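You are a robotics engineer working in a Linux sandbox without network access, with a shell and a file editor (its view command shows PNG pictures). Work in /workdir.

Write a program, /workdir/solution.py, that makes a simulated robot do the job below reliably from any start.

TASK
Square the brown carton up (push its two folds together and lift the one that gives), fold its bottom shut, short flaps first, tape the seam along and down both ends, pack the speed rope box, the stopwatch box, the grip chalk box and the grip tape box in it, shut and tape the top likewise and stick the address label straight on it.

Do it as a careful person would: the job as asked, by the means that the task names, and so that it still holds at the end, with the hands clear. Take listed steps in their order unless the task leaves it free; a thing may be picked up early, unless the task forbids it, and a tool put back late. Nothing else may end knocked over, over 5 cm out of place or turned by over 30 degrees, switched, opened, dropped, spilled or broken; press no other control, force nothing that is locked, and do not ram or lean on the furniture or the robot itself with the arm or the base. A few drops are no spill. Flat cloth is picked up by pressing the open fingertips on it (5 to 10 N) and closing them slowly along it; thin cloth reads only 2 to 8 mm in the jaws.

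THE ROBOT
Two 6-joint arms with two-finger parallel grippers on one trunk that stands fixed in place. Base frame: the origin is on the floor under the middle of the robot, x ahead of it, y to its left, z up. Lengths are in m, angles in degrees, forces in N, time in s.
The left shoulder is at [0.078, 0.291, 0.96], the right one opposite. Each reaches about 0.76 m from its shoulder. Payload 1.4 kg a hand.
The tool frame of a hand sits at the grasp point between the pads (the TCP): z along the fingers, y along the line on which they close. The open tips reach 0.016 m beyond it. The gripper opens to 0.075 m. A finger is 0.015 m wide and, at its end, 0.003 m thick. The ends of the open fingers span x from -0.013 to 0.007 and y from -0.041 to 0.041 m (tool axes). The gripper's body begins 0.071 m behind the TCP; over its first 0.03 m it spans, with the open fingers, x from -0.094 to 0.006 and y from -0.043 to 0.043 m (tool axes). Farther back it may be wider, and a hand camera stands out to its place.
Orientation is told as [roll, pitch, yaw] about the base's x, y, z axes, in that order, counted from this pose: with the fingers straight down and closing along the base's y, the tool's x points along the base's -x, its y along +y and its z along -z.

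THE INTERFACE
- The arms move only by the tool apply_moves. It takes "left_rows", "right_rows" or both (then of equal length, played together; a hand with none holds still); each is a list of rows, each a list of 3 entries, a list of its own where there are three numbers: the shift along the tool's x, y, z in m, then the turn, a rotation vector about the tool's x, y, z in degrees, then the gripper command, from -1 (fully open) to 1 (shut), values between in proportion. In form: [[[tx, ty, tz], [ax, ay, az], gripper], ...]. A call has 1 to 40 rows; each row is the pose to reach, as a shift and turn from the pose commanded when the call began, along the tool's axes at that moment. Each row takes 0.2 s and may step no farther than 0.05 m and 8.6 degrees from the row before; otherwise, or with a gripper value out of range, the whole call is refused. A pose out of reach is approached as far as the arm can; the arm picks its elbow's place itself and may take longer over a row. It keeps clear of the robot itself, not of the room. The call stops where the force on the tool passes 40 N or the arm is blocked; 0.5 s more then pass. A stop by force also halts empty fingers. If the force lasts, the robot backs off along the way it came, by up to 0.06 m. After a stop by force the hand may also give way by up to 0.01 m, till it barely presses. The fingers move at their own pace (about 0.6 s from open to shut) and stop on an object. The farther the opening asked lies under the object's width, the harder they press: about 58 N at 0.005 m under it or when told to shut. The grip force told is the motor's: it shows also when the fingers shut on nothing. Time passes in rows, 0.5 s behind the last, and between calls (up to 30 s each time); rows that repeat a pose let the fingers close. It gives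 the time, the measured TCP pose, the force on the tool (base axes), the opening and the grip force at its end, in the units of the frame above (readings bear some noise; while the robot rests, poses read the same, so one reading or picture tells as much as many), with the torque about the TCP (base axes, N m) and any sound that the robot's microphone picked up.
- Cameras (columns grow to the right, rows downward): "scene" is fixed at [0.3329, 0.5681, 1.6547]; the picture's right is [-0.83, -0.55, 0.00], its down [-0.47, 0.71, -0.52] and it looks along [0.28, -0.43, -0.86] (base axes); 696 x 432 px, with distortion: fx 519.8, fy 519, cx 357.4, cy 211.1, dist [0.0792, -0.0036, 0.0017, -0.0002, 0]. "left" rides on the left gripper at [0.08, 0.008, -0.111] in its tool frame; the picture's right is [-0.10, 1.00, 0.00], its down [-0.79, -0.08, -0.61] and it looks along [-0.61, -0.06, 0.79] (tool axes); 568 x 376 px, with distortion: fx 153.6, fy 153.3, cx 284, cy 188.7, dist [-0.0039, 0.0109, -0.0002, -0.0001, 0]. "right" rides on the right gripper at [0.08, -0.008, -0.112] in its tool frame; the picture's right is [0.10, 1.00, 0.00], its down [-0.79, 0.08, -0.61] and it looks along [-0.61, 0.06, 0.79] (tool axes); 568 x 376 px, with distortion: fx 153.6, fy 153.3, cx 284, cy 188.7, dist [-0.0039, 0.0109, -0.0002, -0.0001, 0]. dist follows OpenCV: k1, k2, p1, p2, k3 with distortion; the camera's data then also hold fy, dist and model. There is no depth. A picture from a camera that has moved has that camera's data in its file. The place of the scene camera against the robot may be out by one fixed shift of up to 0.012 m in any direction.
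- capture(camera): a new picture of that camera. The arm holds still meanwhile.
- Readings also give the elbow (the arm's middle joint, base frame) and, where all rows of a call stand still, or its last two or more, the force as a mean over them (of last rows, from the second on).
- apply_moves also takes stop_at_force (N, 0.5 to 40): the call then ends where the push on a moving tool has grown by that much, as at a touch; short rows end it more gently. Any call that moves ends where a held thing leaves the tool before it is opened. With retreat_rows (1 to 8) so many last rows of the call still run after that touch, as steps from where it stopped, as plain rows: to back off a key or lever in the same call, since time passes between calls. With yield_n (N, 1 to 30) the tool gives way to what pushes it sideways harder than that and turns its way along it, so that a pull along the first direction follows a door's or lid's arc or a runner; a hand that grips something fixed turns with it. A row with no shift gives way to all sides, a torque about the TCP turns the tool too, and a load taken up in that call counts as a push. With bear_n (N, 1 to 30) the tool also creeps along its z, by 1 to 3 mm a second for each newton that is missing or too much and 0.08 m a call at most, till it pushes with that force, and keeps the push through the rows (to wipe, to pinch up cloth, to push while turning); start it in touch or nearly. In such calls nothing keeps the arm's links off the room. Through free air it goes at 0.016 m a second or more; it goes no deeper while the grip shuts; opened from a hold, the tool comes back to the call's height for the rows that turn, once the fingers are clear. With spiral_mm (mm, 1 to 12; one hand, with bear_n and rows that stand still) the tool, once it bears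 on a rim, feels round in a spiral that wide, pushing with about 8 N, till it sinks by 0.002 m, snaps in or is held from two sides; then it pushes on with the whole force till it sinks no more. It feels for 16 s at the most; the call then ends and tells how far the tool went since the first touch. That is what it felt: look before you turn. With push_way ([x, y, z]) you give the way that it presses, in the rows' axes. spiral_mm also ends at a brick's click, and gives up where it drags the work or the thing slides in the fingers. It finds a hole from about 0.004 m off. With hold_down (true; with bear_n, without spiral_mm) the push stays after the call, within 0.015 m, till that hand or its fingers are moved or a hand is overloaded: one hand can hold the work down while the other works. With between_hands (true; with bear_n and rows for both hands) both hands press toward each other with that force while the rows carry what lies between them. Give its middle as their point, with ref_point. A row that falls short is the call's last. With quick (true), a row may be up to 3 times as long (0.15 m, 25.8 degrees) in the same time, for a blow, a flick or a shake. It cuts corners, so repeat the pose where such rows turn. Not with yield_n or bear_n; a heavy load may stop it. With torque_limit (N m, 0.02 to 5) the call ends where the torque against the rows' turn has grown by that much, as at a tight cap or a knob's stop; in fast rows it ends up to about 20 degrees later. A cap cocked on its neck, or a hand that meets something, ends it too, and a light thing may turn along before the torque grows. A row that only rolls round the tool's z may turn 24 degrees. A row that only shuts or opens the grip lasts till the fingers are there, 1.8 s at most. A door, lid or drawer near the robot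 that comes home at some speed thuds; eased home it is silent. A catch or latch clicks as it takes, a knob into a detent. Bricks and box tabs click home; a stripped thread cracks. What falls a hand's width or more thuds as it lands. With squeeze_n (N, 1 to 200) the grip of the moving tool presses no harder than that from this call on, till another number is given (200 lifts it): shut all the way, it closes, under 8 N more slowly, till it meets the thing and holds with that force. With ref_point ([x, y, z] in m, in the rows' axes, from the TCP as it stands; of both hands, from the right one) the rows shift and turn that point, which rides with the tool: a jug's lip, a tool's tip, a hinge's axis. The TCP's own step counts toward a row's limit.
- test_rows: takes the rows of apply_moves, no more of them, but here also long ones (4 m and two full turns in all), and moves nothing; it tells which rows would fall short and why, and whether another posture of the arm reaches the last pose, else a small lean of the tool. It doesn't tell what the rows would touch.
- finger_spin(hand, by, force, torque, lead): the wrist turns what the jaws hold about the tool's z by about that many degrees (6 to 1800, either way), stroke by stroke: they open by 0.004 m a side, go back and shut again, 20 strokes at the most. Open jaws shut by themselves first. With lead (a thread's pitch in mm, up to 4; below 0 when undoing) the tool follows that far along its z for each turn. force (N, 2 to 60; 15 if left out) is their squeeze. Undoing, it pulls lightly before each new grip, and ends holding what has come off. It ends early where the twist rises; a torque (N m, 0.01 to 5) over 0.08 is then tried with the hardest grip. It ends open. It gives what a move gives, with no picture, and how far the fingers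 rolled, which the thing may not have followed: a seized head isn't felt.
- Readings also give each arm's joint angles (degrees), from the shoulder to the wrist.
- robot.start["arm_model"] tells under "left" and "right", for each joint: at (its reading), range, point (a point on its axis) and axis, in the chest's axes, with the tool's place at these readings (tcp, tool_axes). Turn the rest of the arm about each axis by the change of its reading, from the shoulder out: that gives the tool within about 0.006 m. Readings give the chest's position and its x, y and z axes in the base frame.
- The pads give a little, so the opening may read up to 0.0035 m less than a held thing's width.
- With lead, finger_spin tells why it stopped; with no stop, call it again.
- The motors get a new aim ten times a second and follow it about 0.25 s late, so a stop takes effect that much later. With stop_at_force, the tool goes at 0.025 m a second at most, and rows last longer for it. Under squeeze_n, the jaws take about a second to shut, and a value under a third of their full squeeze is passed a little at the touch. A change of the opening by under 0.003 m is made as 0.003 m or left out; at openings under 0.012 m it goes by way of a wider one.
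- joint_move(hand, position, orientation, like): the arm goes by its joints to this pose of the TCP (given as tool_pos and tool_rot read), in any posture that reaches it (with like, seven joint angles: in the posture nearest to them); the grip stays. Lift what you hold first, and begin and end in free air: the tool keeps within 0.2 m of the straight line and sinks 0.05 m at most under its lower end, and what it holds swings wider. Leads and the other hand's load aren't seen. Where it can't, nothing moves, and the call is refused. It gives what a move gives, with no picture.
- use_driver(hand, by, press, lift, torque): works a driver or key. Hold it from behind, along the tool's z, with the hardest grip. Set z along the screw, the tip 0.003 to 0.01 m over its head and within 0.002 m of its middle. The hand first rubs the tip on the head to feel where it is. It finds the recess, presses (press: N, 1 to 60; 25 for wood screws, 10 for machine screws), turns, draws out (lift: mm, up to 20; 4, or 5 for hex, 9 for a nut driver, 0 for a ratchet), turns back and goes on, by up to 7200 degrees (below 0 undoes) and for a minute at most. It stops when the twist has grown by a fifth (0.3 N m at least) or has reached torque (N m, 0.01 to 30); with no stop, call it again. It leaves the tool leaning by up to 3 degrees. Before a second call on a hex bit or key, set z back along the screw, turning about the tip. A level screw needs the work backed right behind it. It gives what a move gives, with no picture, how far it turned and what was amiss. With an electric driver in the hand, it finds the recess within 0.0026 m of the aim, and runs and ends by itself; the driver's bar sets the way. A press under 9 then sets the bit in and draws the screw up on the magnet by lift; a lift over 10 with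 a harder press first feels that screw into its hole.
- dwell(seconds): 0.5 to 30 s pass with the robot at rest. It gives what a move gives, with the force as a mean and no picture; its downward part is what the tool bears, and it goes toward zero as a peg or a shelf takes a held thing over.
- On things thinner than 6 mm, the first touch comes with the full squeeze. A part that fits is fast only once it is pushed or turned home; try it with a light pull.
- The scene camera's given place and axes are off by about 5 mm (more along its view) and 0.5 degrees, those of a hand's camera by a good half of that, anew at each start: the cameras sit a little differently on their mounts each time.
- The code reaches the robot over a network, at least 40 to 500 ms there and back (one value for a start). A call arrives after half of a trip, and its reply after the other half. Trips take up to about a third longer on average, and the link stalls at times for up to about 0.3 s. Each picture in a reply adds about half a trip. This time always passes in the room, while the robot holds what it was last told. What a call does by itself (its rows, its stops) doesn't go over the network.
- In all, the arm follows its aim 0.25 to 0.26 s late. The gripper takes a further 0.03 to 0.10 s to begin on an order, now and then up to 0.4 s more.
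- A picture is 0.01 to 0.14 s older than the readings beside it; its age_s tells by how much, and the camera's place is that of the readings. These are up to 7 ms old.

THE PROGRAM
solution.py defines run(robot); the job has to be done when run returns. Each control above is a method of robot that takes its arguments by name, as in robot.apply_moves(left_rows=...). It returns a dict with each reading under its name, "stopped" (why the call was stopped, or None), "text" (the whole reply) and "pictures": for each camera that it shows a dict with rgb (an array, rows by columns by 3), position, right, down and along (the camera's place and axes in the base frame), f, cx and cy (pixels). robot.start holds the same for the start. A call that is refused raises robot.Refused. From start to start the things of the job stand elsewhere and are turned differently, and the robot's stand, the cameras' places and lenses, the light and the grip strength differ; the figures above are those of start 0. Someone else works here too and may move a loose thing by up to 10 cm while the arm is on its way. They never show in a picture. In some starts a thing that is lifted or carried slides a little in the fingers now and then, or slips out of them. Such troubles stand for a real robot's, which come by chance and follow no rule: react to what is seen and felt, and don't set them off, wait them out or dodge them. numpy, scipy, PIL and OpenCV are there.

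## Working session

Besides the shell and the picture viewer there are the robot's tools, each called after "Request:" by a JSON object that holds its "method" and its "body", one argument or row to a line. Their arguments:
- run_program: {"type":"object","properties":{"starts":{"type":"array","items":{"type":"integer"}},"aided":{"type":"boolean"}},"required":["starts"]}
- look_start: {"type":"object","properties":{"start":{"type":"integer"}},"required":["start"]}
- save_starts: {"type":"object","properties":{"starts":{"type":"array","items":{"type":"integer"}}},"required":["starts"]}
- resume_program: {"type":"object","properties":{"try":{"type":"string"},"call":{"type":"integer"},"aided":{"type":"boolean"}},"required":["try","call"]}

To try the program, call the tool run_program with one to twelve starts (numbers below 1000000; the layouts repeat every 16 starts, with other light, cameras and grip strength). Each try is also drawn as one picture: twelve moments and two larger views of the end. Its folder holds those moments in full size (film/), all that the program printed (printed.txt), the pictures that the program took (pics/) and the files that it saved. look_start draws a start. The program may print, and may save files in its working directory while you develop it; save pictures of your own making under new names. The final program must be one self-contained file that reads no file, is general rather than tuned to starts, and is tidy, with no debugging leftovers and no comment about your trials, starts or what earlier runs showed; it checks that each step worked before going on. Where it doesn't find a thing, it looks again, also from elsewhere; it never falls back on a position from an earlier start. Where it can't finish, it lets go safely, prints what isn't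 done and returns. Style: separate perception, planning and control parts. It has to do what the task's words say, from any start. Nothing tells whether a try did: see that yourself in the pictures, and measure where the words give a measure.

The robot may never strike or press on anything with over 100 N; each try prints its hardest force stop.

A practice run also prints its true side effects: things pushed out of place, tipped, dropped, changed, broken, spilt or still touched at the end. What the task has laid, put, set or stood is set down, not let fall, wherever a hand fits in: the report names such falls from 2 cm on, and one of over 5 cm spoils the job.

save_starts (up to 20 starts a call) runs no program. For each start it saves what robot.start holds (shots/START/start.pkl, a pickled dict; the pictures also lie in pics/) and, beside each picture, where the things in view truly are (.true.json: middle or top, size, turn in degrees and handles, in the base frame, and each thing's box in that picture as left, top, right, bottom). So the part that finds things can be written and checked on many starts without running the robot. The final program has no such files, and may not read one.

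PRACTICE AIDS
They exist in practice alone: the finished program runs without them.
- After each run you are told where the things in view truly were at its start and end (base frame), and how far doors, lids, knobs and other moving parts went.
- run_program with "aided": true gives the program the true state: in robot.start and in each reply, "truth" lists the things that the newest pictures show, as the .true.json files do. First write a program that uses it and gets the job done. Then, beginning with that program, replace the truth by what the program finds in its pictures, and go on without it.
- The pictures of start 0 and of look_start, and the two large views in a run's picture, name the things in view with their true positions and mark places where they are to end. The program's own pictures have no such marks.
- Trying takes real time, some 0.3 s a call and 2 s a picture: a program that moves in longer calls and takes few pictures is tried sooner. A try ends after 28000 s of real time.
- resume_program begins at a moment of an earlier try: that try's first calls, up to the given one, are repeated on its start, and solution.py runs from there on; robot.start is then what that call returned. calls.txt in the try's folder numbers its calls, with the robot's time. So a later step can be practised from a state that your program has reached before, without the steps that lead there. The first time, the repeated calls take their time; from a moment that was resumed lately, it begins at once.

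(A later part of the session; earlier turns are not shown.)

```bash
cd /workdir; sed -n 330,999p dev/src/40_skills* | cut -c1-200 | head -c 29000
```

```text
    worker.close_on_flap("right", 8, 0.045)
    hands.load["right"] = 0.7, FREE
    hands.move("right", *erecting.ways()[:2], speed=0.06)
    worker.close_on_flap("right", 20, 0.03)
    hands.move("right", *erecting.ways()[2:], speed=0.08, rest=2)
    hands.load["right"] = None
    hands.move("right", Way(), rest=2)
    worker.look("carton", standing, lying)


def square_up(worker):
    flat, turns = worker.carton, (0, -10, 10, -20, 20)
    wish = flat.varied(0, 0, wrap(-90 - flat.pose.yaw) * 0.7)
    make_room(worker, wish, squaring_needs, turns)

    def act():
        if worker.carton.shear < 15:
            bring(worker, wish, squaring_needs, drag_flat, turns, 0.6)
            break_open(worker)
        else:
            (overbend_folds if worker.carton.shear < 66 else stand_on_its_head)(worker)

    worker.until(lambda: worker.carton.stands(), act, "square the carton up", 14)


# =====================================================================================
# The job: folding the flaps
# =====================================================================================

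def look_at_flaps(worker, expected):
    """Looks at the carton, whose flaps should now stand at these angles, or else about where they were."""
    carton = worker.carton
    ranges = {wall: (min(angle, carton.upper[wall]) - 10, min(90, max(angle, carton.upper[wall]) + 20))
              for wall, angle in expected.items()}
    return worker.look("carton", carton.folded(expected), carton, flaps=ranges)


def swing(hands, pushes, start, goal, holder=None, most=0.5):
    """Turns flaps step by step, pushing the harder the more they lag, and returns how far they went.

    A hand that holds the carton pushes back."""
    sign, angles, moments = np.sign(goal - start), dict.fromkeys(pushes, start), dict.fromkeys(pushes, 0.15)
    holding = hands.push[holder][:3] if holder else None
    for _ in range(int(abs(goal - start) / 10) + 8):
        pace = min(sign * goal, sign * np.mean(list(angles.values())) + 14)
        ahead = {hand: sign * min(pace, sign * angle + 14) for hand, angle in angles.items()}
        ways = {hand: push.way(ahead[hand], moments[hand]) for hand, push in pushes.items()}
        if holder:
            ways[holder] = Way(push=holding - ways[OTHER[holder]].push * (1, 1, 0))
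        hands.together(ways, speed=0.04)
        for hand, push in pushes.items():
            angles[hand] = push.angle(hands.pose(hand), ahead[hand])
            moments[hand] = np.clip(moments[hand] + 0.008 * sign * (ahead[hand] - angles[hand]), 0.1, most)
        held_up = max(np.linalg.norm(hands.lag(hand)) for hand in pushes) > 0.03
        if held_up or all(sign * (goal - angle) < 5 for angle in angles.values()):
            break
    return angles


def crease_short_flap(worker, hand):
    """One hand holds the open tube by a long flap; the other overbends a short flap, so that it stays about shut.

    Until a short flap stands between the long ones, a push at its middle would shear the tube: it begins at the held wall."""
    hands, holder, wall, held = worker.hands, OTHER[hand], 1 - SIDE[hand], 2 + SIDE[hand]
    if holder not in worker.pinching:
        worker.pinch(holder, side_pinch(worker.carton, holder, held), 0.06 * Z, WIDE, 20)
        hands.move(holder, Way(push=-2 * Z))
    if hand in worker.pinching:
        worker.unpinch(hand, 0.06 * Z - 0.02 * SIDE[hand] * Y, (0.015, 0.03, 0.045, 0.06))
        worker.look("carton")
    carton = worker.carton
    square, start, aside = carton.sheared(90, held), carton.upper[wall], max(carton.upper[::2]) < 25
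    push = short_flap_push(square, hand)
    first = short_flap_push(carton.sheared(85, held), hand, ASIDE) if aside else push

    def ease_off(path, *angles):
        hands.together(*[{hand: path.way(angle), holder: Way(push=-2 * Z)} for angle in angles], speed=0.05)

    worker.go(**{hand: first.way(start, gap=0.06, beyond=0.04 * (start < 30))})
    hands.move(hand, first.way(start, gap=0.018), speed=0.06)
    hands.settle(hand)
    if aside:
        if swing(hands, {hand: first}, start, 50, holder, 0.4)[hand] < 33:
            ease_off(first, start)
            hands.move(hand, first.way(start, gap=0.04))
            return let_tube_relax(worker, holder)
        start = 26
        ease_off(first, 35, start)
        hands.move(hand, first.way(start, gap=0.012), push.way(start, gap=0.012), speed=0.06, rest=2)
    swing(hands, {hand: push}, start, 140, holder)
    ease_off(push, 110, 90, 75)
    hands.move(hand, push.way(70, gap=0.06))
    worker.things["carton"] = square
    look_at_flaps(worker, {wall: 80})


def let_tube_relax(worker, holder):
    """Lifted off the mat, a tube that has been sheared too far springs back."""
    hands, carton = worker.hands, worker.carton
    hands.move(holder, Way(hands.target(holder)) + 0.02 * Z, Way(hands.target(holder), push=-2 * Z), speed=0.05, rest=2)
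    worker.look("carton", *[carton.sheared(shear, 2 - SIDE[holder]) for shear in (80, 90, 100)], flaps={0: (0, 20), 2: (0, 20)})


def press_top_short_flaps(worker):
    """The hands fold the short flaps against each other; on one that is folded already, a hand holds the carton in place."""
    hands, pushes = worker.hands, top_short_flap_pushes(worker.carton)
    starts = {hand: worker.carton.upper[1 - SIDE[hand]] for hand in HANDS}
    holder = next((hand for hand in HANDS if starts[hand] > 45), None)
    worker.go(**{hand: push.way(starts[hand], gap=0.025) + 0.06 * Z for hand, push in pushes.items()})
    hands.together({hand: push.way(starts[hand], gap=0.012) for hand, push in pushes.items()}, speed=0.06, rest=2)
    hands.settle(*HANDS, within=0.004)
    if holder:
        hands.move(holder, pushes[holder].way(80, 0.15), pushes[holder].way(105, 0.3), speed=0.04)
    swing(hands, {hand: push for hand, push in pushes.items() if hand != holder}, min(starts.values()), 128, holder)
    hands.together(*[flaps_pushed(pushes, angle) for angle in (105, 85, 70)], speed=0.05)
    hands.together(flaps_pushed(pushes, 65, gap=0.05))
    look_at_flaps(worker, {0: 74, 2: 74})


def turned_flap(carton, wall, angle):
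    pose = end_pinch(carton, wall, angle)
    return Way(pose, push=-4 * Z * (angle > 0), at=pose.local(carton.pose.at(-0.075, 0, 0.05)))


def end_pinching(carton, wall):
    """The left hand's pose at the end of a long flap as it stands, and from where it comes."""
    angle = carton.upper[wall]
    back = 0.045 * carton.hinge(wall).R @ rx(-angle) @ Z - 0.03 * carton.pose.R[:, 0] * (angle > -30)
    return end_pinch(carton, wall, angle), back


def turn_long_flap(worker, wall, bend):
    """The left hand turns a long flap over the short ones and keeps hold; for the first, the right hand holds these down."""
    hands, carton, start = worker.hands, worker.carton, worker.carton.upper[wall]
    worker.pinch("left", *end_pinching(carton, wall))
    if start < -10:
        hands.move("left", *[turned_flap(carton, wall, angle) for angle in np.linspace(start, 0, 6)[1:]], spin=20, rest=2)
    if wall == 1:
        worker.things["carton"] = carton.folded({wall: max(start, 0)})
        worker.go(right=presser(carton) + 0.1 * Z)
        hands.move("right", presser(carton) + 0.03 * Z, presser(carton).pushing(-3 * Z), speed=0.06, rest=3)
    for angles in ((5, 10, 20), (30, 40), (50, 56, bend)):
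        hands.move("left", *[turned_flap(carton, wall, max(angle, start)) for angle in angles], spin=20, rest=3)
    if wall == 1:
        hands.move("right", presser(carton) + (0.02 * Z - 0.01 * carton.pose.R[:, 1]), presser(carton) + 0.08 * Z, speed=0.08)
    worker.things["carton"] = carton.folded({wall: bend})


def crease_long_flap(worker, wall):
    """Let go, a long flap springs back by half of its greatest bend."""
    hands, carton = worker.hands, worker.carton
    turn_long_flap(worker, wall, 68)
    if wall == 1:
        hands.move("right", presser(carton) + (0.1 * Z - 0.15 * carton.pose.R[:, 1]), speed=0.08)
    hands.move("left", turned_flap(carton, wall, 38).pushing(FREE), spin=25, rest=2)
    worker.unpinch("left", 0.02 * Z - 0.055 * carton.pose.R[:, 0], (0.012, 0.025))
    worker.things["carton"] = carton
    look_at_flaps(worker, {wall: 34, 0: 86, 2: 86})


def crease_spread_flap(worker):
    """A flap that has been spread springs back so far that it has to be shut all the way, to keep the short flaps down.

    The right fingertip takes it over from the left hand."""
    hands, carton, push = worker.hands, worker.carton, covering_push(worker.carton)
    turn_long_flap(worker, 1, 60)
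    hands.move("right", push.way(57, gap=0.03), push.way(57), push.way(57, 0.18), speed=0.06, rest=2)
    worker.unpinch("left", off_the_end(carton, hands.target("left")), (0.012,))
    hands.move("right", push.way(70, 0.3), push.way(80, 0.35), push.way(92, 0.48), speed=0.04, rest=2)
    hands.move("right", push.way(70, 0.1), push.way(50), push.way(30), push.way(30, gap=0.02, beyond=0.04), speed=0.05)
    worker.things["carton"] = carton
    look_at_flaps(worker, {1: 28, 0: 84, 2: 84})


def flap_shutting(carton, hand):
    """A fingertip's way from above to a creased long flap, and on with it until it is shut."""
    push, start = long_flap_pushes(carton)[hand], min(carton.upper[2 + SIDE[hand]], 70) - 3
    shutting = [push.way(start + share * (92 - start), 0.5 * share) for share in np.linspace(0.1, 1, 6)]
    return [push.way(start, gap=0.015) + 0.04 * Z, push.way(start, gap=0.012)] + shutting


def flap_scooping(carton):
    """The right fingertip's way in under the last flap."""
    push, angle = long_flap_pushes(carton)["right"], carton.upper[3]
    return [push.way(angle - 38, beyond=0.04), push.way(angle - 38), push.way(angle - 15)]


def crease_last_flap(worker):
    """The right fingertip brings the last flap up and over; the left one presses the first flap shut and so holds the carton."""
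    hands, carton, pushes = worker.hands, worker.carton, long_flap_pushes(worker.carton)
    (above, before, touching, *shutting), (outside, under, at) = flap_shutting(carton, "left"), flap_scooping(carton)
    worker.go(left=above, right=outside)
    hands.together({"left": before, "right": under}, {"left": touching, "right": at}, speed=0.05)
    swing(hands, {"right": pushes["right"]}, min(carton.upper[3] - 15, -20), -5, most=0.25)
    hands.move("left", *shutting, speed=0.04, rest=2)
    if hands.lag("left")[2] > 0.008 or swing(hands, {"right": pushes["right"]}, -5, 88, most=0.45)["right"] < 65:
        raise Failed("the flap did not go down")
    hands.together(flaps_pushed(pushes, 92, 0.48), speed=0.04, rest=3)
    hands.together(flaps_pushed(pushes, 70, 0.1), flaps_pushed(pushes, 50), flaps_pushed(pushes, 30), speed=0.05)
    hands.together(shifted(flaps_pushed(pushes, 28, gap=0.03), 0.02 * Z))
    look_at_flaps(worker, {1: 37, 3: 31})


def press_long_flaps(worker):
    hands, pushes = worker.hands, long_flap_pushes(worker.carton)
    start = min(worker.carton.upper[1::2]) - 3
    worker.go(**shifted(flaps_pushed(pushes, start, gap=0.015), 0.04 * Z))
    hands.together(flaps_pushed(pushes, start, gap=0.012), speed=0.06, rest=2)
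    for angle, moment in ((start + 7, 0.1), (max(45, start + 15), 0.25), (60, 0.32), (75, 0.33), (92, 0.4)):
        hands.together(flaps_pushed(pushes, angle, moment), speed=0.04)
    hands.together(flaps_pushed(pushes, 70), flaps_pushed(pushes, 50), speed=0.05)
    hands.together(shifted(flaps_pushed(pushes, 45, gap=0.03), 0.02 * Z))
    look_at_flaps(worker, {1: 48, 3: 48})


def taping_needs(carton):
    taping = Taping(carton, GUN_TAPING_GRASP)
    first, second = [Taping.APPROACH[1], Taping.FIRST_HALF[-1]], [Taping.SECOND_HALF[1], Taping.LAST_WALL[-1], Taping.CUT[-1]]
    guns = [Gun(taping.way(*row).pose @ GUN_TAPING_GRASP.inverse()) for row in Taping.APPROACH + Taping.leaving(62)[:1]]
    return [carton] + guns, taping.moments(second, steadying(carton)) + taping.moments(first, astride(carton, 90))


def sealing_needs(carton, bend):
    shapes, moments = taping_needs(carton)
    moments += [{"left": Way(end_pinch(carton, 1, angle), SHUT), "right": presser(carton)} for angle in (0, bend)]
    return shapes, moments + [flaps_pushed(long_flap_pushes(carton), angle) for angle in (28, 92)]


def sealing_place(worker):
    return worker.carton.put(max(0.487, mat_front(worker) + 0.09), -0.065, -31)


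def crease_bottom_flaps(worker):
    for wall in (1, 3):
        worker.until(lambda: worker.carton.upper[wall] > 18, lambda: crease_long_flap(worker, wall), "fold a long flap")


def crease_top_flaps(worker):
    worker.until(lambda: worker.carton.upper[1] > 18, lambda: crease_spread_flap(worker), "fold a long flap")
    worker.until(lambda: worker.carton.upper[3] > 22, lambda: crease_last_flap(worker), "fold the last flap")


def fold_bottom(worker):
    for hand, side in SIDE.items():
        worker.until(lambda: worker.carton.upper[1 - side] > 62, lambda: crease_short_flap(worker, hand), "fold a short flap", 5)

    def hold(carton):
        return {"left": Way(side_pinch(carton, "left", 3), SHUT)}

    def needs(carton):
        shapes, moments = sealing_needs(carton, 68)
        return shapes, moments + [{"left": Way(end_pinch(carton, 3, angle), SHUT)} for angle in (0, 68)] + [hold(carton)]

    bring(worker, sealing_place(worker), needs, functools.partial(tow, holds=[hold], weight=0), SEALING_TURNS, 1)
    crease_bottom_flaps(worker)
    worker.until(lambda: min(worker.carton.upper[1::2]) > 41, lambda: press_long_flaps(worker), "press the long flaps down")


def top_folding_needs(carton):
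    shapes, moments = sealing_needs(carton, 60)
    short, (spread, back), turned = top_short_flap_pushes(carton), end_pinching(carton, 1), end_pinch(carton, 1, 60)
    moments += [flaps_pushed(short, 0, gap=0.012), flaps_pushed(short, 128), {"left": Way(spread, SHUT)},
                {"left": Way(spread, 0.05) + back}]
    moments += [{"left": Way(turned) + shift, "right": covering_push(carton).way(57)}
                for shift in (FREE, off_the_end(carton, turned))]
    moments += [{"left": astride(carton, 25, True), "right": long_flap_pushes(carton)["right"].way(90)}]
    return shapes, moments + [{"right": way} for way in flap_scooping(carton)[:2] + [Way(towing_pinch(carton), SHUT)]]


def fold_top(worker):
    bring(worker, sealing_place(worker), top_folding_needs, tow_upright, SEALING_TURNS, 1)
    worker.until(lambda: min(worker.carton.upper[::2]) > 50, lambda: press_top_short_flaps(worker), "fold the short flaps")
    crease_top_flaps(worker)


# =====================================================================================
# The job: taping
# =====================================================================================

GUN_JAWS, GUN_HANDLE = 0.06, 0.0217


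def take_gun(worker, grasp):
    if "right" not in worker.cargo:
        worker.pick("right", "tape gun", Way(grasp, GUN_JAWS), GUN_HANDLE, 200, -(worker.things["tape gun"].pose @ grasp).R[:, 2])


def put_gun(worker, place):
    worker.carry("right", place, GUN_JAWS)
    worker.look("tape gun", hands=["right"], views=[worker.picture("right")])


def shift_gun(worker, place, what):
    def there():
        gun = worker.things["tape gun"]
        return gun is not None and gun.pose.gap(place.pose)[0] < 0.015 and gun.pose.gap(place.pose)[1] < 8

    def act():
        take_gun(worker, GUN_CARRYING_GRASP)
        put_gun(worker, place)

    worker.until(there, act, what, 4)


def gun_needs(gun):
    grasps = (GUN_CARRYING_GRASP, GUN_TAPING_GRASP, GUN_TAPING_GRASP @ Pose(-0.09 * Z))
    return [gun], [{"right": Way(gun.pose @ grasp, GUN_JAWS)} for grasp in grasps]


def lay_gun_ready(worker):
    """Turns the gun on the table, so that the hand can take it the other way round."""
    gun, planner = worker.things["tape gun"], worker.planner
    if planner.merit("tape gun", gun, gun_needs) < 0.5:
        wish = gun.put(max(min(gun.pose.p[0], 0.46), mat_front(worker) + 0.08), min(gun.pose.p[1], mat_right(worker) - 0.14), 58)
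        shift_gun(worker, planner.station("tape gun", wish, gun_needs, (0, -6, 6, -12, 12)), "lay the tape gun ready")


def bring_flaps_together(worker):
    """Flaps that stand too far apart for the left hand's span are brought down one after the other."""
    hands, carton, start = worker.hands, worker.carton, min(worker.carton.upper[1], 70) - 3
    above, *shutting = flap_shutting(carton, "right")
    worker.go(right=above)
    hands.move("right", *shutting, speed=0.04, rest=2)
    if np.linalg.norm(hands.lag("right")) > 0.014:
        raise Failed("the fingertip slipped off the flap")
    worker.things["carton"] = carton.folded({3: 90})
    worker.go(left=astride(carton, start, True) + (0.04 * Z + 0.01 * carton.pose.R[:, 1]))
    hands.move("left", astride(carton, start, True) + 0.008 * carton.pose.R[:, 1], speed=0.05)
    hands.move("left", *[astride(carton, start + share * (90 - start), True, 7 * share) for share in np.linspace(0, 1, 8)],
               speed=0.04, rest=2)
    hands.follow(left=[Way(push=holding_down(carton))], right=[Way(push=FREE)], rest=2)
    hands.move("right", long_flap_pushes(carton)["right"].way(90, gap=0.05) + 0.03 * Z, speed=0.08)


def press_flaps_together(worker):
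    hands, carton = worker.hands, worker.carton
    start = min(np.mean(carton.upper[1::2]), 80) - 3
    worker.go(left=astride(carton, start) + 0.04 * Z)
    hands.move("left", astride(carton, start) + 0.005 * Z, speed=0.05)
    stages = ((45, 0.15), (55, 0.3), (65, 0.55), (75, 0.75), (85, 0.9), (90, 1))
    hands.move("left", *[astride(carton, max(angle, start)).pushing(share * holding_down(carton)) for angle, share in stages],
               speed=0.04, rest=3)


def hold_flaps_shut(worker):
    (press_flaps_together if min(worker.carton.upper[1::2]) > 40 else bring_flaps_together)(worker)
    held_up = worker.hands.lag("left")[2] < -0.012
    if held_up or min(worker.look("carton", worker.carton.folded(SHUT_FLAPS), flaps={1: (0, 90), 3: (0, 90)}).upper[1::2]) < 78:
        raise Failed("the long flaps did not go down")


def run_gun_along(worker):
    """The tape rips as it unrolls, about once in 27 mm, and snaps when it is cut. Returns whether it was laid in one piece."""
    hands, carton = worker.hands, worker.carton

    def play(force, *stages):
        for rows in stages:
            hands.together(*taping.moments(rows, Way(push=force)), speed=0.04, rest=2)

    def sounds():
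        heard, hands.heard = hands.heard, []
        return [sound for sound in heard if sound in ("rip", "snap")]

    worker.go(right=Taping(carton, worker.cargo["right"].grasp).way(*Taping.APPROACH[0]))
    taping = Taping(carton, worker.check_cargo("right", [worker.picture(hand) for hand in HANDS]))
    sounds()
    play(holding_down(carton), Taping.APPROACH, Taping.FIRST_WALL[:1], Taping.FIRST_WALL[1:])
    if sounds()[-1:] != ["rip"]:
        raise Failed("the tape did not stick")
    play(holding_down(carton), Taping.FIRST_HALF)
    over, beside = hands.target("left"), steadying(carton)
    back, up, aside = [over + carton.pose.R @ step for step in ((-0.02, 0, 0.004), (-0.035, 0.01, 0.018), (-0.035, 0.055, 0.025))]
    hands.move("left", Way(push=0.15 * holding_down(carton)), Way(back, push=FREE), up, Way(aside, SHUT), beside + 0.025 * Z,
               speed=0.08)
    hands.move("left", beside.pushing(FREE), beside, speed=0.05, rest=2)
    play(beside.push, Taping.SECOND_HALF, Taping.LAST_WALL[:3], Taping.LAST_WALL[3:])
    in_one_piece = sounds()[:7] == ["rip"] * 7
    for row in Taping.CUT:
        play(beside.push, [row])
        if "snap" in sounds():
            break
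    play(beside.push, Taping.leaving(row[2]))
    hands.move("left", Way(push=FREE), beside + 0.06 * Z)
    return in_one_piece


def tape_seam(worker, crease_flaps):
    """The tape counts as laid once it has both sounded and looked right."""
    tries, heard, seen = itertools.count(), False, False

    def lay_tape():
        bring(worker, sealing_place(worker), taping_needs, slide_by_the_sides, SEALING_TURNS, 0.6 if next(tries) else 0)
        crease_flaps(worker)
        lay_gun_ready(worker)
        worker.park("right")
        hold_flaps_shut(worker)
        take_gun(worker, GUN_TAPING_GRASP)
        worker.hands.shift("right", 0.06 * Z, rest=2)
        return run_gun_along(worker)

    def put_gun_down():
        if "right" in worker.cargo:
            worker.park("left")
            put_gun(worker, worker.cargo["right"].origin)

    def act():
        nonlocal heard, seen
        put_gun_down()
        heard = heard or lay_tape()
        put_gun_down()
        heard = seen = heard and worker.sees_tape()

    worker.until(lambda: seen, act, "tape the seam", 5)
    worker.things["carton"] = worker.carton.folded(SHUT_FLAPS).but(taped=True)


def tape_bottom(worker):
    tape_seam(worker, crease_bottom_flaps)


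def tape_top(worker):
    tape_seam(worker, crease_top_flaps)


def return_gun(worker):
    shift_gun(worker, worker.homes["tape gun"], "put the tape gun back")


# =====================================================================================
# The job: turning the carton over and packing it
# =====================================================================================

def turned_over(carton):
    """The carton that rests on its shut end, seen from its other end."""
    return Carton(carton.pose @ Pose(FREE, ry(180)), 180 - carton.shear, lower=(90,) * 4)


def tumbling_needs(carton):
    shapes, moments = [], []
    while carton.pose.R[2, 2] > -0.7:
        tumble = Tumble(carton, carton)
        shapes += [tumble.turned(0), tumble.turned(45)]
        moments += [tumble.hold(angle) for angle in (0, 90)]
        carton = tumble.turned(90)
    upright = turned_over(carton)
    moments += [flaps_pushed(spreading_pushes(upright), angle) for angle in (0, -124)]
    return shapes + [upright.folded({1: -110, 3: -110})], moments


def tumbling_place(worker):
    carton = worker.carton
    x, y, _ = vec(max(0.45, mat_front(worker) + 0.075), -0.07, 0) - carton.pose.at(Tumble.CENTRE)
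    return carton.varied(x, y, -carton.heading)


def tumble_once(worker):
    hands, carton = worker.hands, worker.carton
    tumble = Tumble(carton, worker.planner.station("carton", tumbling_place(worker), tumbling_needs))
    take_by_the_sides(worker, functools.partial(tumble.hold, 0, 0))
    hands.load.update(left=(0.45, TIP), right=(0.45, TIP))
    hands.together(*[tumble.hold(angle, 0.012) for angle in (0, 10, 20, 30, 40, 50, 60, 70, 80, 85)], speed=0.06, rest=2)
    worker.things["carton"] = tumble.turned(90)
    leave_the_sides(worker, functools.partial(tumble.hold, 90, 0))
    worker.look("carton", tumble.turned(90), tumble.turned(0), carton)


def spread_long_flaps(worker):
    hands, pushes = worker.hands, spreading_pushes(worker.carton)
    start = max(worker.carton.upper[1::2])
    worker.go(**flaps_pushed(pushes, start, gap=0.002, beyond=0.067))
    hands.together(flaps_pushed(pushes, start, gap=0.009, beyond=0.027), flaps_pushed(pushes, start, gap=0.009), speed=0.05)
    swing(hands, pushes, start, -124)
    hands.together(flaps_pushed(pushes, -100, 0.1), flaps_pushed(pushes, -75), flaps_pushed(pushes, -60),
                   flaps_pushed(pushes, -60, gap=0.03, beyond=0.017), speed=0.05)
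    look_at_flaps(worker, {1: -62, 3: -62})


def turn_over(worker):
    bring(worker, tumbling_place(worker), tumbling_needs, slide_by_the_sides, content=1)
    worker.until(lambda: worker.carton.pose.R[2, 2] < -0.9, lambda: tumble_once(worker), "turn the carton over", 5)
    worker.things["carton"] = turned_over(worker.carton)
    worker.until(lambda: max(worker.carton.upper[1::2]) < -45, lambda: spread_long_flaps(worker), "spread the long flaps")


def taking_needs(box):
    way = Way(box.pose @ Packing.grasp(box), WIDE)
    return [box], [{"right": way}]


def handing_needs(box):
    shapes, moments = taking_needs(box)
    return shapes, moments + [{"left": Way(box.pose @ box_grasp(box, 0, 0.02, -15), WIDE)}]


def facing_ahead(box):
    return box.put(*box.pose.p[:2], wrap(box.pose.yaw, 180))


def hand_over(worker, name):
    """Brings a box to where the right hand can take it as it is to be packed."""
    def spot():
        wish = box_at(worker, name, max(0.38, mat_front(worker) + 0.05), worker.carton.pose.p[1] + 0.235, 0)
        return worker.planner.station(name, wish, handing_needs, (0, 15, 30, -15))

    shift_box(worker, name, spot, lambda box: worker.planner.merit(name, facing_ahead(box), taking_needs) > 0.25, 8)


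def take_box(worker, name):
    hand_over(worker, name)
    if name not in worker.packed:
        box = worker.things[name] = facing_ahead(worker.things[name])
        worker.pick("right", name, Way(Packing.grasp(box), WIDE), box.size[1], box.squeeze)
        worker.hands.shift("right", 0.03 * Z)


def put_in(worker):
    hands, cargo = worker.hands, worker.cargo["right"]
    worker.go(right=Packing(worker.carton, worker.packed).descent(cargo.thing, cargo.grasp)[0])
    views = [worker.picture("right"), worker.view("left", worker.carton.corners(), [])]
    packing = Packing(worker.look("carton", hands=["left"], views=views), worker.packed)
    *above, floor = packing.descent(cargo.thing, worker.check_cargo("right", views))
    worker.park("left")
    hands.move("right", *above, speed=0.08, rest=2)
    hands.settle("right")
    hands.lower("right", floor)
    worker.release("right", None)
    on_others = hands.pose("right").p[2] > floor.pose.p[2] + 0.015
    worker.stow(cargo.thing.but(pose=packing.place(cargo.thing, 0.035 * on_others)))
    hands.set_jaws("right", cargo.width + 0.011)
    hands.move("right", Way(hands.target("right")) + 0.025 * Z, *packing.way_out())
    worker.look_inside()


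def shove_rope(worker):
    hands, packing = worker.hands, Packing(worker.carton, worker.packed)
    ways = packing.shove()
    worker.pinch("left", packing_pinch(worker.carton), 0.05 * Z)
    worker.go(right=ways[0])
    hands.move("right", *ways[1:3], speed=0.06, rest=2)
    hands.move("right", *ways[3:5], speed=0.03, rest=2)
    hands.move("right", ways[5], *packing.way_out(0.012))
    worker.unpinch("left", 0.04 * Z + 0.04 * worker.carton.pose.R[:, 1])
    worker.look_inside()


def part_boxes(worker):
    """Opens the jaws between two boxes, to make room for the last."""
    hands, packing = worker.hands, Packing(worker.carton, worker.packed)
    above, between = packing.parting()
    worker.go(right=packing.way_out()[-1])
    worker.park("left")
    hands.move("right", Way(jaws=SHUT), packing.way_out()[0], above, speed=0.08, rest=3)
    hands.settle("right")
    if packing.gap()[1] > 0.01 and hands.lower("right", between):
        hands.set_jaws("right", *np.arange(0.015, 0.076, 0.006))
        hands.move("right", Way(jaws=0.05))
    hands.move("right", *packing.way_out())
    worker.look_inside()


def packing_needs(carton):
    packing, moments = Packing(carton), [{"right": Way(towing_pinch(carton), SHUT)}]
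    for name in Packing.ORDER[:3]:
        box = Box(name, carton.pose)
        moments += [{"right": packing.descent(box, Packing.grasp(box))[k]} for k in (1, -1)]
    return [carton], moments + [{"right": way, "left": Way(packing_pinch(carton), SHUT)} for way in packing.shove()[2:5:2]]


def pack(worker):
    def packing():
        return Packing(worker.carton, worker.packed)

    def place_carton():
        wish = worker.carton.put(max(0.42, mat_front(worker) + 0.06), max(mat_right(worker) + 0.11, -0.26), 0)
        bring(worker, wish, packing_needs, tow_upright, (0, 8, -8, 16), 1)
        return worker.carton.pose

    def act():
        nonlocal place
        if max(np.divide(worker.carton.pose.gap(place), (0.035, 12))) > 1:
            if worker.cargo:
                worker.put_back(*worker.cargo)
            place = place_carton()
        put_in(worker) if worker.cargo else take_box(worker, name)

    place = place_carton()
    for name in itertools.filterfalse(lambda name: name in worker.packed, Packing.ORDER * 2):  # twice, should one get out again
        with contextlib.suppress(Failed):  # without room on the floor, a box comes to rest on the others
            if name == Packing.CHALK:
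                worker.until(lambda: packing().room_beside_rope() > 0.094, lambda: shove_rope(worker),
                             "shove the rope to the wall")
            if name == Packing.WATCH:
                worker.until(lambda: packing().gap()[1] > 0.072, lambda: part_boxes(worker), "part the boxes", 2)
        worker.until(lambda: name in worker.packed, act, f"pack the {name}", 8)


# =====================================================================================
# The job: the label
# =====================================================================================

def label_taking(label):
    """The right hand at the label that stands out of the feeder, and on its way back."""
    stages = ((0, 0), (0.02, 0.003), (0.05, 0.008), (0.09, 0.02))
    retur
```

```bash
cd /workdir; cat dev/src/25_planning*; cat dev/src/12_tracking*
```

```text
# =====================================================================================
# Planning: places, grasps, viewpoints and routes
# =====================================================================================

HOME, PARK, HIGH = vec(5, 10, 85, 65, 90, 0), vec(-15, 10, 85, 65, 90, 0), vec(0, 5, 70, 60, 90, 0)
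LOOKOUTS = [vec(*posture)
            for posture in itertools.product((-15, 0, 15, 30), (-10, 12, 35), (65, 85, 105), (25, 55, 80), (60, 90, 120), (0,))]
LOOKOUTS += [vec(*posture) for posture in itertools.product((-5, 5, 15), (45,), (55,), (30, 55), (60, 90), (-80,))]
SIDE_ZONE = Block(Pose((0.5, -0.855, TABLE)), (1.0, 0.4, 0.15))
NOTHING = np.zeros((0, 4))


def clearance(balls, obstacles):
    return (obstacles.distances(balls[:, :3]) - balls[:, 3]).min(initial=1.0)


def apart(first, second):
    """The gap between two arms' balls. The robot keeps a wide berth about its upper arms."""
    radii = [balls[:, 3] + 0.04 * (np.arange(len(balls)) >= len(balls) - 5) for balls in (first, second)]
    return (np.linalg.norm(first[:, None, :3] - second[:, :3], axis=-1) - radii[0][:, None] - radii[1]).min()


class Limb:
    """An arm as it stands, with its jaws' opening and the balls, in the tool's frame, of what it carries."""

    def __init__(self, arm, angles, jaws, cargo=NOTHING):
        self.arm, self.angles, self.jaws, self.cargo = arm, angles, jaws, cargo

    def at(self, angles):
        return Limb(self.arm, angles, self.jaws, self.cargo)

    def balls(self):
        return np.vstack([placed(self.cargo, self.arm.tool(self.angles)), arm_balls(self.arm, self.angles, self.jaws)])

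    def ways_off(self):
        """Postures above this one."""
        tool = self.arm.tool(self.angles)
        shifts = (0.05 * Z, 0.12 * Z, 0.04 * Z - 0.06 * tool.R[:, 2])
        postures = [self.arm.solve(self.arm.eased(tool + shift)) for shift in shifts]
        return [posture for posture in postures if self.arm.margin(posture) > 0]


class Planner:
    """Plans among the things as they were last seen. An ease of 1 is comfortable, one of 0 only just possible."""

    def __init__(self, arms, things):
        self.arms, self.things = arms, things

    def others(self, *names):
        return [thing for name, thing in self.things.items() if thing and name not in names + ("mat",)]

    def without(self, *names):
        return Planner(self.arms, {name: thing for name, thing in self.things.items() if name not in names})

    def obstacles(self, *without):
        return Blocks([SIDE_ZONE] + hulls(self.others(*without)))

    def table(self):
        mat = self.things.get("mat") or Mat(Pose((0.35, 0, MAT)))
        return Blocks([Block(mat.pose @ Pose((0.5 - MAT_SIZE[0] / 2, 0, -0.1)), (1, 2, 0.2))])

    def overhang(self, thing):
        """The penalty for standing out over the table's front or left edge; for the carton, over the mat's edges."""
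        local = self.things["mat"].pose.local(thing.footing())[:, :2]
        off_table = max(-local[:, 0].min() - MAT_SIZE[0] / 2, local[:, 1].max() - 0.43)
        off_mat = (abs(local) - MAT_SIZE[:2] / 2).max()
        return max(0, off_table - 0.03) / 0.03 + np.clip(off_mat - 0.03, 0, 0.05) / 0.25 * isinstance(thing, Carton)

    def foothold(self, way):
        """The ease of a fingertip that presses on the mat: it would catch on the mat's edge."""
        tip = self.things["mat"].pose.local(way.pose.at(TIP))
        if way.push is None or way.push[2] >= 0 or tip[2] > 0.01:
            return 1.0
        return 0.4 + max(-0.012, (MAT_SIZE[:2] / 2 - abs(tip[:2])).min()) / 0.03

    def room_for(self, shapes, moments):
        """Balls that cover these shapes, and the arms at these moments."""
        limbs = [Limb(self.arms[hand], self.arms[hand].solve(way.pose_for(self.arms[hand])),
                      WIDE if way.jaws is None else way.jaws)
                 for moment in moments for hand, way in moment.items()]
        return np.vstack([NOTHING, *map(thing_balls, shapes), *(limb.balls() for limb in limbs if limb.angles is not None)])

    def ease(self, name, shapes, moments, room=NOTHING, enough=-9.0):
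        """The ease with which these shapes of a thing, and the hands at these moments, fit in; gives up under `enough`.

        The shapes also have to leave some room free, which is given by balls."""
        obstacles, table, fingers = self.obstacles(name), self.table(), 2 * len(FINGER_BALLS)
        worst = min(1.0, clearance(room, Blocks(hulls(shapes))) / 0.02,
                    *(clearance(thing_balls(shape), obstacles) / 0.012 for shape in shapes))
        for moment in moments:
            bodies = []
            for hand, way in moment.items():
                arm = self.arms[hand]
                pose = arm.eased(way.pose, 8) if way.loose else way.pose
                angles = arm.solve(pose)
                worst = min(worst, (arm.margin(angles) + 1) / 8, 1 - pose.gap(way.pose)[1] / 40)
                if worst < enough or angles is None:
                    return worst
                bodies.append(arm_balls(arm, angles, WIDE if way.jaws is None else way.jaws))
                tips, rest = bodies[-1][:fingers], bodies[-1][fingers:]
                rising = np.vstack([bodies[-1][:fingers + len(BODY_BALLS)] + (0, 0, height, 0) for height in (0.035, 0.07)])
                room = min(clearance(np.vstack([tips, rising]), obstacles), clearance(rest, obstacles) - 0.005,
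                           clearance(rest, table))
                worst = min(worst, room / 0.012, self.foothold(way))
            if len(bodies) == 2:
                elbows = min(apart(first[-9:], second) for first, second in (bodies, bodies[::-1]))
                worst = min(worst, apart(*bodies) / 0.012, (elbows - 0.005) / 0.035)
        return worst

    def merit(self, name, thing, needs, enough=-9.0):
        """How good the thing's place is for needs(thing), which gives what ease() asks for."""
        overhang = self.overhang(thing)
        return -9.0 if 1 - overhang < enough else self.ease(name, *needs(thing), enough=enough + overhang) - overhang

    def station(self, name, wish, needs, turns=(0,), reach=0.12):
        """The thing at the best place near the wished one."""
        steps = np.arange(-reach, reach + 1e-6, 0.015)
        best, best_score = wish, -9.0
        for cost, *change in sorted((math.hypot(x, y) / 0.3 + abs(turn) / 70, x, y, turn) for x in steps for y in steps
                                    for turn in turns):
            if 1 - cost < best_score:
                break
            score = self.merit(name, wish.varied(*change), needs, best_score + cost) - cost
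            if score > best_score:
                best, best_score = wish.varied(*change), score
        return best

    def glide(self, name, thing, goal):
        """Poses by which a thing slides to its goal, clear of the others."""
        obstacles, balls = self.obstacles(name), placed(thing_balls(thing), thing.pose.inverse())
        first, last = [clearance(placed(balls, pose), obstacles) for pose in (thing.pose, goal.pose)]

        def slack(path):
            poses = [a.blend(b, t) for a, b in zip([thing.pose] + path, path) for t in np.linspace(0.1, 1, 10)]
            wanted = np.interp(np.linspace(0, 1, len(poses) + 1)[1:], (0, 0.4, 0.6, 1),
                               np.minimum(0.012, (first, 1, 1, last)) - 0.002)
            return min(0, *(clearance(placed(balls, pose), obstacles) - least for pose, least in zip(poses, wanted)))

        path, halfway, steps = [goal.pose], (thing.pose.p + goal.pose.p) / 2, (-0.1, -0.05, -0.02, 0, 0.02, 0.05, 0.1)
        if slack(path) < 0:
            bends = sorted(itertools.product(steps[:-1], steps, (0.5, 0.1, 0.9)), key=lambda bend: math.hypot(*bend[:2]))
            path = max([path] + [[Pose(halfway + (x, y, 0), thing.pose.blend(goal.pose, t).R), goal.pose] for x, y, t in bends],
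                       key=slack)
        return path

    def box_holds(self, name):
        """The ways to take hold of a box where it lies, best first: score, hand and grasp."""
        box, holds = self.things[name], []
        for cost, grasp, opening in box_holds(box):
            if holds and 1 - cost < holds[0][0] - 0.4:
                break
            for hand in HANDS:
                way = Way(box.pose @ grasp, opening)
                score = self.ease(name, [], [{hand: way}], enough=0.2)
                if score > 0.2:
                    holds = sorted(holds + [(score - cost, hand, Way(grasp, opening))], key=lambda hold: -hold[0])
        return holds

    def drag(self, name, spot):
        """The hand, its touch and the goal for drawing a box toward a spot; None if there is no way."""
        box, mat = self.things[name], self.things["mat"]
        step = [] if box.on_the_mat() else [mat.but(pose=mat.pose + 0.015 * Z)]
        obstacles, balls = Blocks([SIDE_ZONE] + hulls(self.others(name) + step)), thing_balls(box)

        def room(there):
            shift = np.r_[there.pose.p - box.pose.p, 0]
            return min(clearance(balls + t * shift, obstacles) for t in np.linspace(0.1, 1, 10))

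        def worth(there, cost, hand, touch):
            return self.ease(name, [], [{hand: Way(there.pose @ touch, SHUT)}], enough=-1) - cost

        def far(there):
            outreach = min(np.linalg.norm((there.pose.p - arm.base.p)[:2]) for arm in self.arms.values())
            return np.linalg.norm(there.pose.p - spot.pose.p) + 4 * max(0, outreach - 0.58)

        touches = [(cost, hand, touch) for hand, arm in self.arms.items() for cost, touch in box_drags(arm, box)
                   if arm.reaches(box.pose @ touch) > 0]
        touches = sorted(touches, key=lambda touch: -worth(box, *touch))[:12]
        goals = [box.varied(length * cosd(way), length * sind(way), 0) for way in range(0, 360, 15)
                 for length in (0.02, 0.04, 0.07, 0.1)]
        for goal in sorted(goals, key=far):
            if not touches or far(goal) > far(box) - 0.008:
                return None
            if room(goal) > min(0.002, room(box) - 0.001):
                best = max(touches, key=lambda touch: min(worth(box, *touch), worth(goal, *touch)))
                if worth(goal, *best) > min(worth(box, *touches[0]), -0.6) - 0.3 > -2.2:
                    return *best[1:], goal

    def route(self, limb, goal, other, other_at_last):
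        """The postures by which an arm gets to its goal, and by how much it keeps more than the wanted clearance.

        Near its start and its goal, it may be as close to things as it has to be there."""
        obstacles, table, beside, arm = self.obstacles(), self.table(), other.balls(), limb.arm

        def room(angles, beside=beside):
            balls = limb.at(angles).balls()
            return min(clearance(balls, obstacles), clearance(balls, table), apart(balls, beside) + 0.005,
                       (arm.margin(angles) + 3) / 100)

        ends = [(arm.tool(limb.angles).p, room(limb.angles) - 0.004),
                (arm.tool(goal).p, room(goal, other_at_last.balls()) - 0.004)]

        @functools.cache
        def slack(a, b):
            postures = np.linspace(nodes[a], nodes[b], 2 + int(abs(nodes[a] - nodes[b]).max() / 3))[1:]
            return min(room(q) - min(0.025, *(least + 0.1 * np.linalg.norm(arm.tool(q).p - p) for p, least in ends))
                       for q in postures)

        nodes, stages = [limb.angles, goal], []
        for postures in (limb.ways_off(), [HOME, PARK, HIGH], limb.at(goal).ways_off()):
            stages.append([()] + [(len(nodes) + k,) for k in range(len(postures))])
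            nodes += postures
        paths = sorted(((0, *sum(vias, ()), 1) for vias in itertools.product(*stages)),
                       key=lambda path: sum(abs(nodes[a] - nodes[b]) @ (2, 2, 1.5, 1, 1, 0.5) + 5
                                            for a, b in zip(path, path[1:])))
        best = None
        for path in paths:
            least = min(slack(a, b) for a, b in zip(path, path[1:]))
            if best is None or least > best[1]:
                best = [nodes[k] for k in path[1:]], least
            if least >= 0:
                break
        return best

    def routes(self, limbs, goals):
        """The hands' routes in their best order, and their least slack; one hand may have to wait aside first."""
        best, orders = None, list(itertools.permutations(goals.items()))
        last = {hand: limb.at(goals.get(hand, limb.angles)) for hand, limb in limbs.items()}
        for legs in orders + [((order[1][0], PARK), *order) for order in orders if len(order) > 1]:
            now, plan, least = dict(limbs), [], 1.0
            for hand, goal in legs:
                postures, slack = self.route(now[hand], goal, now[OTHER[hand]], last[OTHER[hand]])
                now[hand], least = now[hand].at(goal), min(least, slack)
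                plan.append((hand, postures))
            if best is None or least > best[1] + 0.003 * (len(legs) > 2):
                best = plan, least
            if least >= 0:
                break
        return best

    def lookout(self, limb, other, lens, points, hiding, seen_from, facing=None):
        """The posture that shows these points best, past the hiding blocks and from elsewhere than the places seen from.

        They may be of a surface that is facing some way."""
        arm, lens, beside, hiding = limb.arm, copy.copy(lens), other.balls(), Blocks(hiding)

        def worth(angles):
            lens.pose = arm.tool(angles) @ arm.mount
            rays = points - lens.pose.p
            distances = np.linalg.norm(rays, axis=1)
            rays, centres = rays / distances[:, None], beside[:, :3] - lens.pose.p
            along = rays @ centres.T
            behind_arm = ((centres ** 2).sum(1) - along ** 2 < beside[:, 3] ** 2) & (along > 0) & (along < distances[:, None])
            seen = lens.shows(points) & ~behind_arm.any(1) & (hiding.hits(lens.pose.p, rays).min(0, initial=9) > distances)
            novelty = min([1.0] + [np.linalg.norm(lens.pose.p - place) / 0.2 for place in seen_from])
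            fullness = np.minimum(1, 0.25 / distances) * (1 if facing is None else np.maximum(0, -rays @ facing))
            return (seen * fullness).mean() * (0.2 + 0.8 * novelty) - abs(angles - limb.angles).max() / 600

        obstacles, table = self.obstacles(), self.table()
        for angles in sorted(LOOKOUTS + [limb.angles], key=worth, reverse=True):
            balls = limb.at(angles).balls()
            if angles is limb.angles or min(clearance(balls, obstacles), clearance(balls, table) - 0.03, apart(balls, beside),
                                            arm.margin(angles) / 200) > 0.04:
                return angles


# =====================================================================================
# Perception: following the things through the job
# =====================================================================================


def with_colours(thing, views, others):
    """The thing with its score taken against chance and raised by how well its colours fill it (`filled`)."""
    area, filled = colour_fill(thing.blocks(), views, others)
    bonus = (filled - 0.45 * area) / (0.012 if isinstance(thing, Carton) else 0.0048)
    return thing.but(score=thing.score - thing.chance + bonus, filled=filled / (area + 0.002))


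def as_it_stands(thing, views, others):
    """The thing with a score for how well the views bear it out, just where it is."""
    edges = [Edges(view, thing.blocks(), others, 0.004) for view in views]
    offsets, weights = np.vstack([e.offsets for e in edges]), np.vstack([e.weights for e in edges])
    matched = match_edges(np.zeros(len(offsets)), offsets, weights, np.hypot(1.5, 2 * roughness(edges)))[0]
    return with_colours(thing.but(score=edge_score(matched), chance=chance_score(edges)), views, others)


def refit(thing, views, others, rounds=2):
    """The thing where the views show it, close to where it is taken to be."""
    return with_colours(fit(thing.varied, thing.freedoms(), views, others, 0.016, rounds), views, others)


def doubted(thing, doubt):
    return thing.but(score=thing.score - doubt)


def seek_flaps(carton, views, others, flaps):
    """The carton with these upper flaps, each within its range, at the angles that suit the views best."""
    before = carton.upper
    for _ in range(2):
        for wall, (low, high) in flaps.items():
            angles = [before[wall], *np.linspace(low, high, 2 + int((high - low) / 8))]
            carton = max((doubted(as_it_stands(carton.folded({wall: angle}), views, others),
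                                  min(abs(angle - before[wall]) / 8, 6))
                          for angle in angles), key=by_score)
        if abs(np.subtract(carton.upper, before)).max() < 20:
            break
    return carton


def recognise(guesses, views, known, extent, turns, flaps):
    """The best fit at one of the guesses or within an extent about the first; None if the views do not bear it out."""
    first, others = guesses[0], hulls(known)
    masked = [view.behind(others) for view in views]

    def tried(things, doubt):
        return [doubted(refit(thing, views, others, 1), doubt) for thing in things]

    fits = tried(guesses, 0) + tried(first.other_shapes(), 1)
    for k, form in enumerate([first] + first.other_forms()):
        for place in search(form, masked, (extent, extent), np.arange(-turns, turns + 1, 6), places=2, each=2):
            fits += tried(place, 1 + 2 * k)
    fits += tried(max(fits, key=by_score).other_shapes(), 1)
    finalists = sorted(fits, key=by_score)[-3:]
    best = max((doubted(refit(found, views, others), 4 * (found.form != first.form)) for found in finalists), key=by_score)
    if flaps:
        best = refit(seek_flaps(best, views, others, flaps), views, others)
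    return best if best.support > best.SUPPORT * (1.4 if len(views) == 1 else 0.9) and best.filled > 0.3 else None


def fit_in_hand(thing, tool, views, others):
    """A thing, given in the tool's frame, where it has slid to between the jaws; None if the views do not show it."""
    def slid(x, y, z, *turn):
        return Pose((x, y, z), rotation(turn)) @ thing.pose

    found = fit(lambda *x: thing.but(pose=tool @ slid(*x), sliding=x), thing.PLAY, views, others, 0.016)
    return found.but(pose=slid(*np.multiply(found.sliding, (1, 0, 1, 0, 1, 0)))) if found.support > 0.2 else None


def lies_there(thing, views, others):
    """Whether the views plainly show the thing where it is taken to be."""
    found = refit(thing, views, others)
    return found.support > 0.4 and found.filled > 0.5


def tape_track(carton, stretch):
    """Rows of points across the tape's way, and their normals: the near end wall (below -0.103), the top, the far one."""
    along, across = np.meshgrid(np.arange(*stretch, 0.005), (-0.058, -0.045, -0.008, 0.008, 0.045, 0.058), indexing="ij")
    down = np.maximum(0, abs(along) - 0.103)
    points = np.stack([np.clip(along, -0.103, 0.103), across, 0.05 - down], -1)
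    return carton.pose.at(points), np.where(down[:, :1] > 0, np.sign(along[:, :1]) * X, Z) @ carton.pose.R.T


def bare_length(carton, views, hiding):
    """Over what length of its way, from 3 cm down one end wall to 3 cm down the other, the tape is plainly missing."""
    points, normals = tape_track(carton, (-0.135, 0.136))
    contrast, clear_of_corners = np.full(len(points), np.nan), abs(abs(np.arange(-0.135, 0.136, 0.005)) - 0.103) > 0.007
    for view in views:
        pixels, sight = view.project(points), view.pose.p - points[:, 2]
        faced = (sight * normals).sum(1) > 0.25 * np.linalg.norm(sight, axis=1)
        seen = view.behind(hiding).shows(points).all(1) & faced & (sample(view.rgb, pixels).min(-1).max(1) < 235)
        tint = sample(view.tint(), pixels)
        stands_out = np.linalg.norm(tint[:, 2:4].mean(1) - tint[:, [0, 1, 4, 5]].mean(1), axis=1)
        contrast = np.fmax(contrast, np.where(seen & clear_of_corners, stands_out, np.nan))
    return 0.005 * (contrast < 0.1).sum()


def fit_contents(carton, view, packed):
    """The packed boxes, which are given and returned in the carton's frame, where a view from above shows them."""
    view, boxes = view.looking_in(), {name: box.but(pose=carton.pose @ box.pose) for name, box in packed.items()}
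    within_walls, turns = view.behind(carton.blocks()), np.arange(-36, 37, 6)
    for name in [*reversed(packed), *list(packed)[1:]]:
        box, others = boxes[name], hulls([carton] + [box for other, box in boxes.items() if other != name])
        fits = [refit(box, [view], others)]
        for k, form in enumerate([box] + box.other_forms()[:1]):
            fits += [doubted(refit(guess, [view], others), 1 + 5 * k)
                     for guess in next(search(form, [within_walls], (0.05, 0.05), turns, each=3))]
        boxes[name] = max(fits, key=by_score)
    return {name: box.but(pose=carton.pose.inverse() @ box.pose) for name, box in boxes.items()}
```

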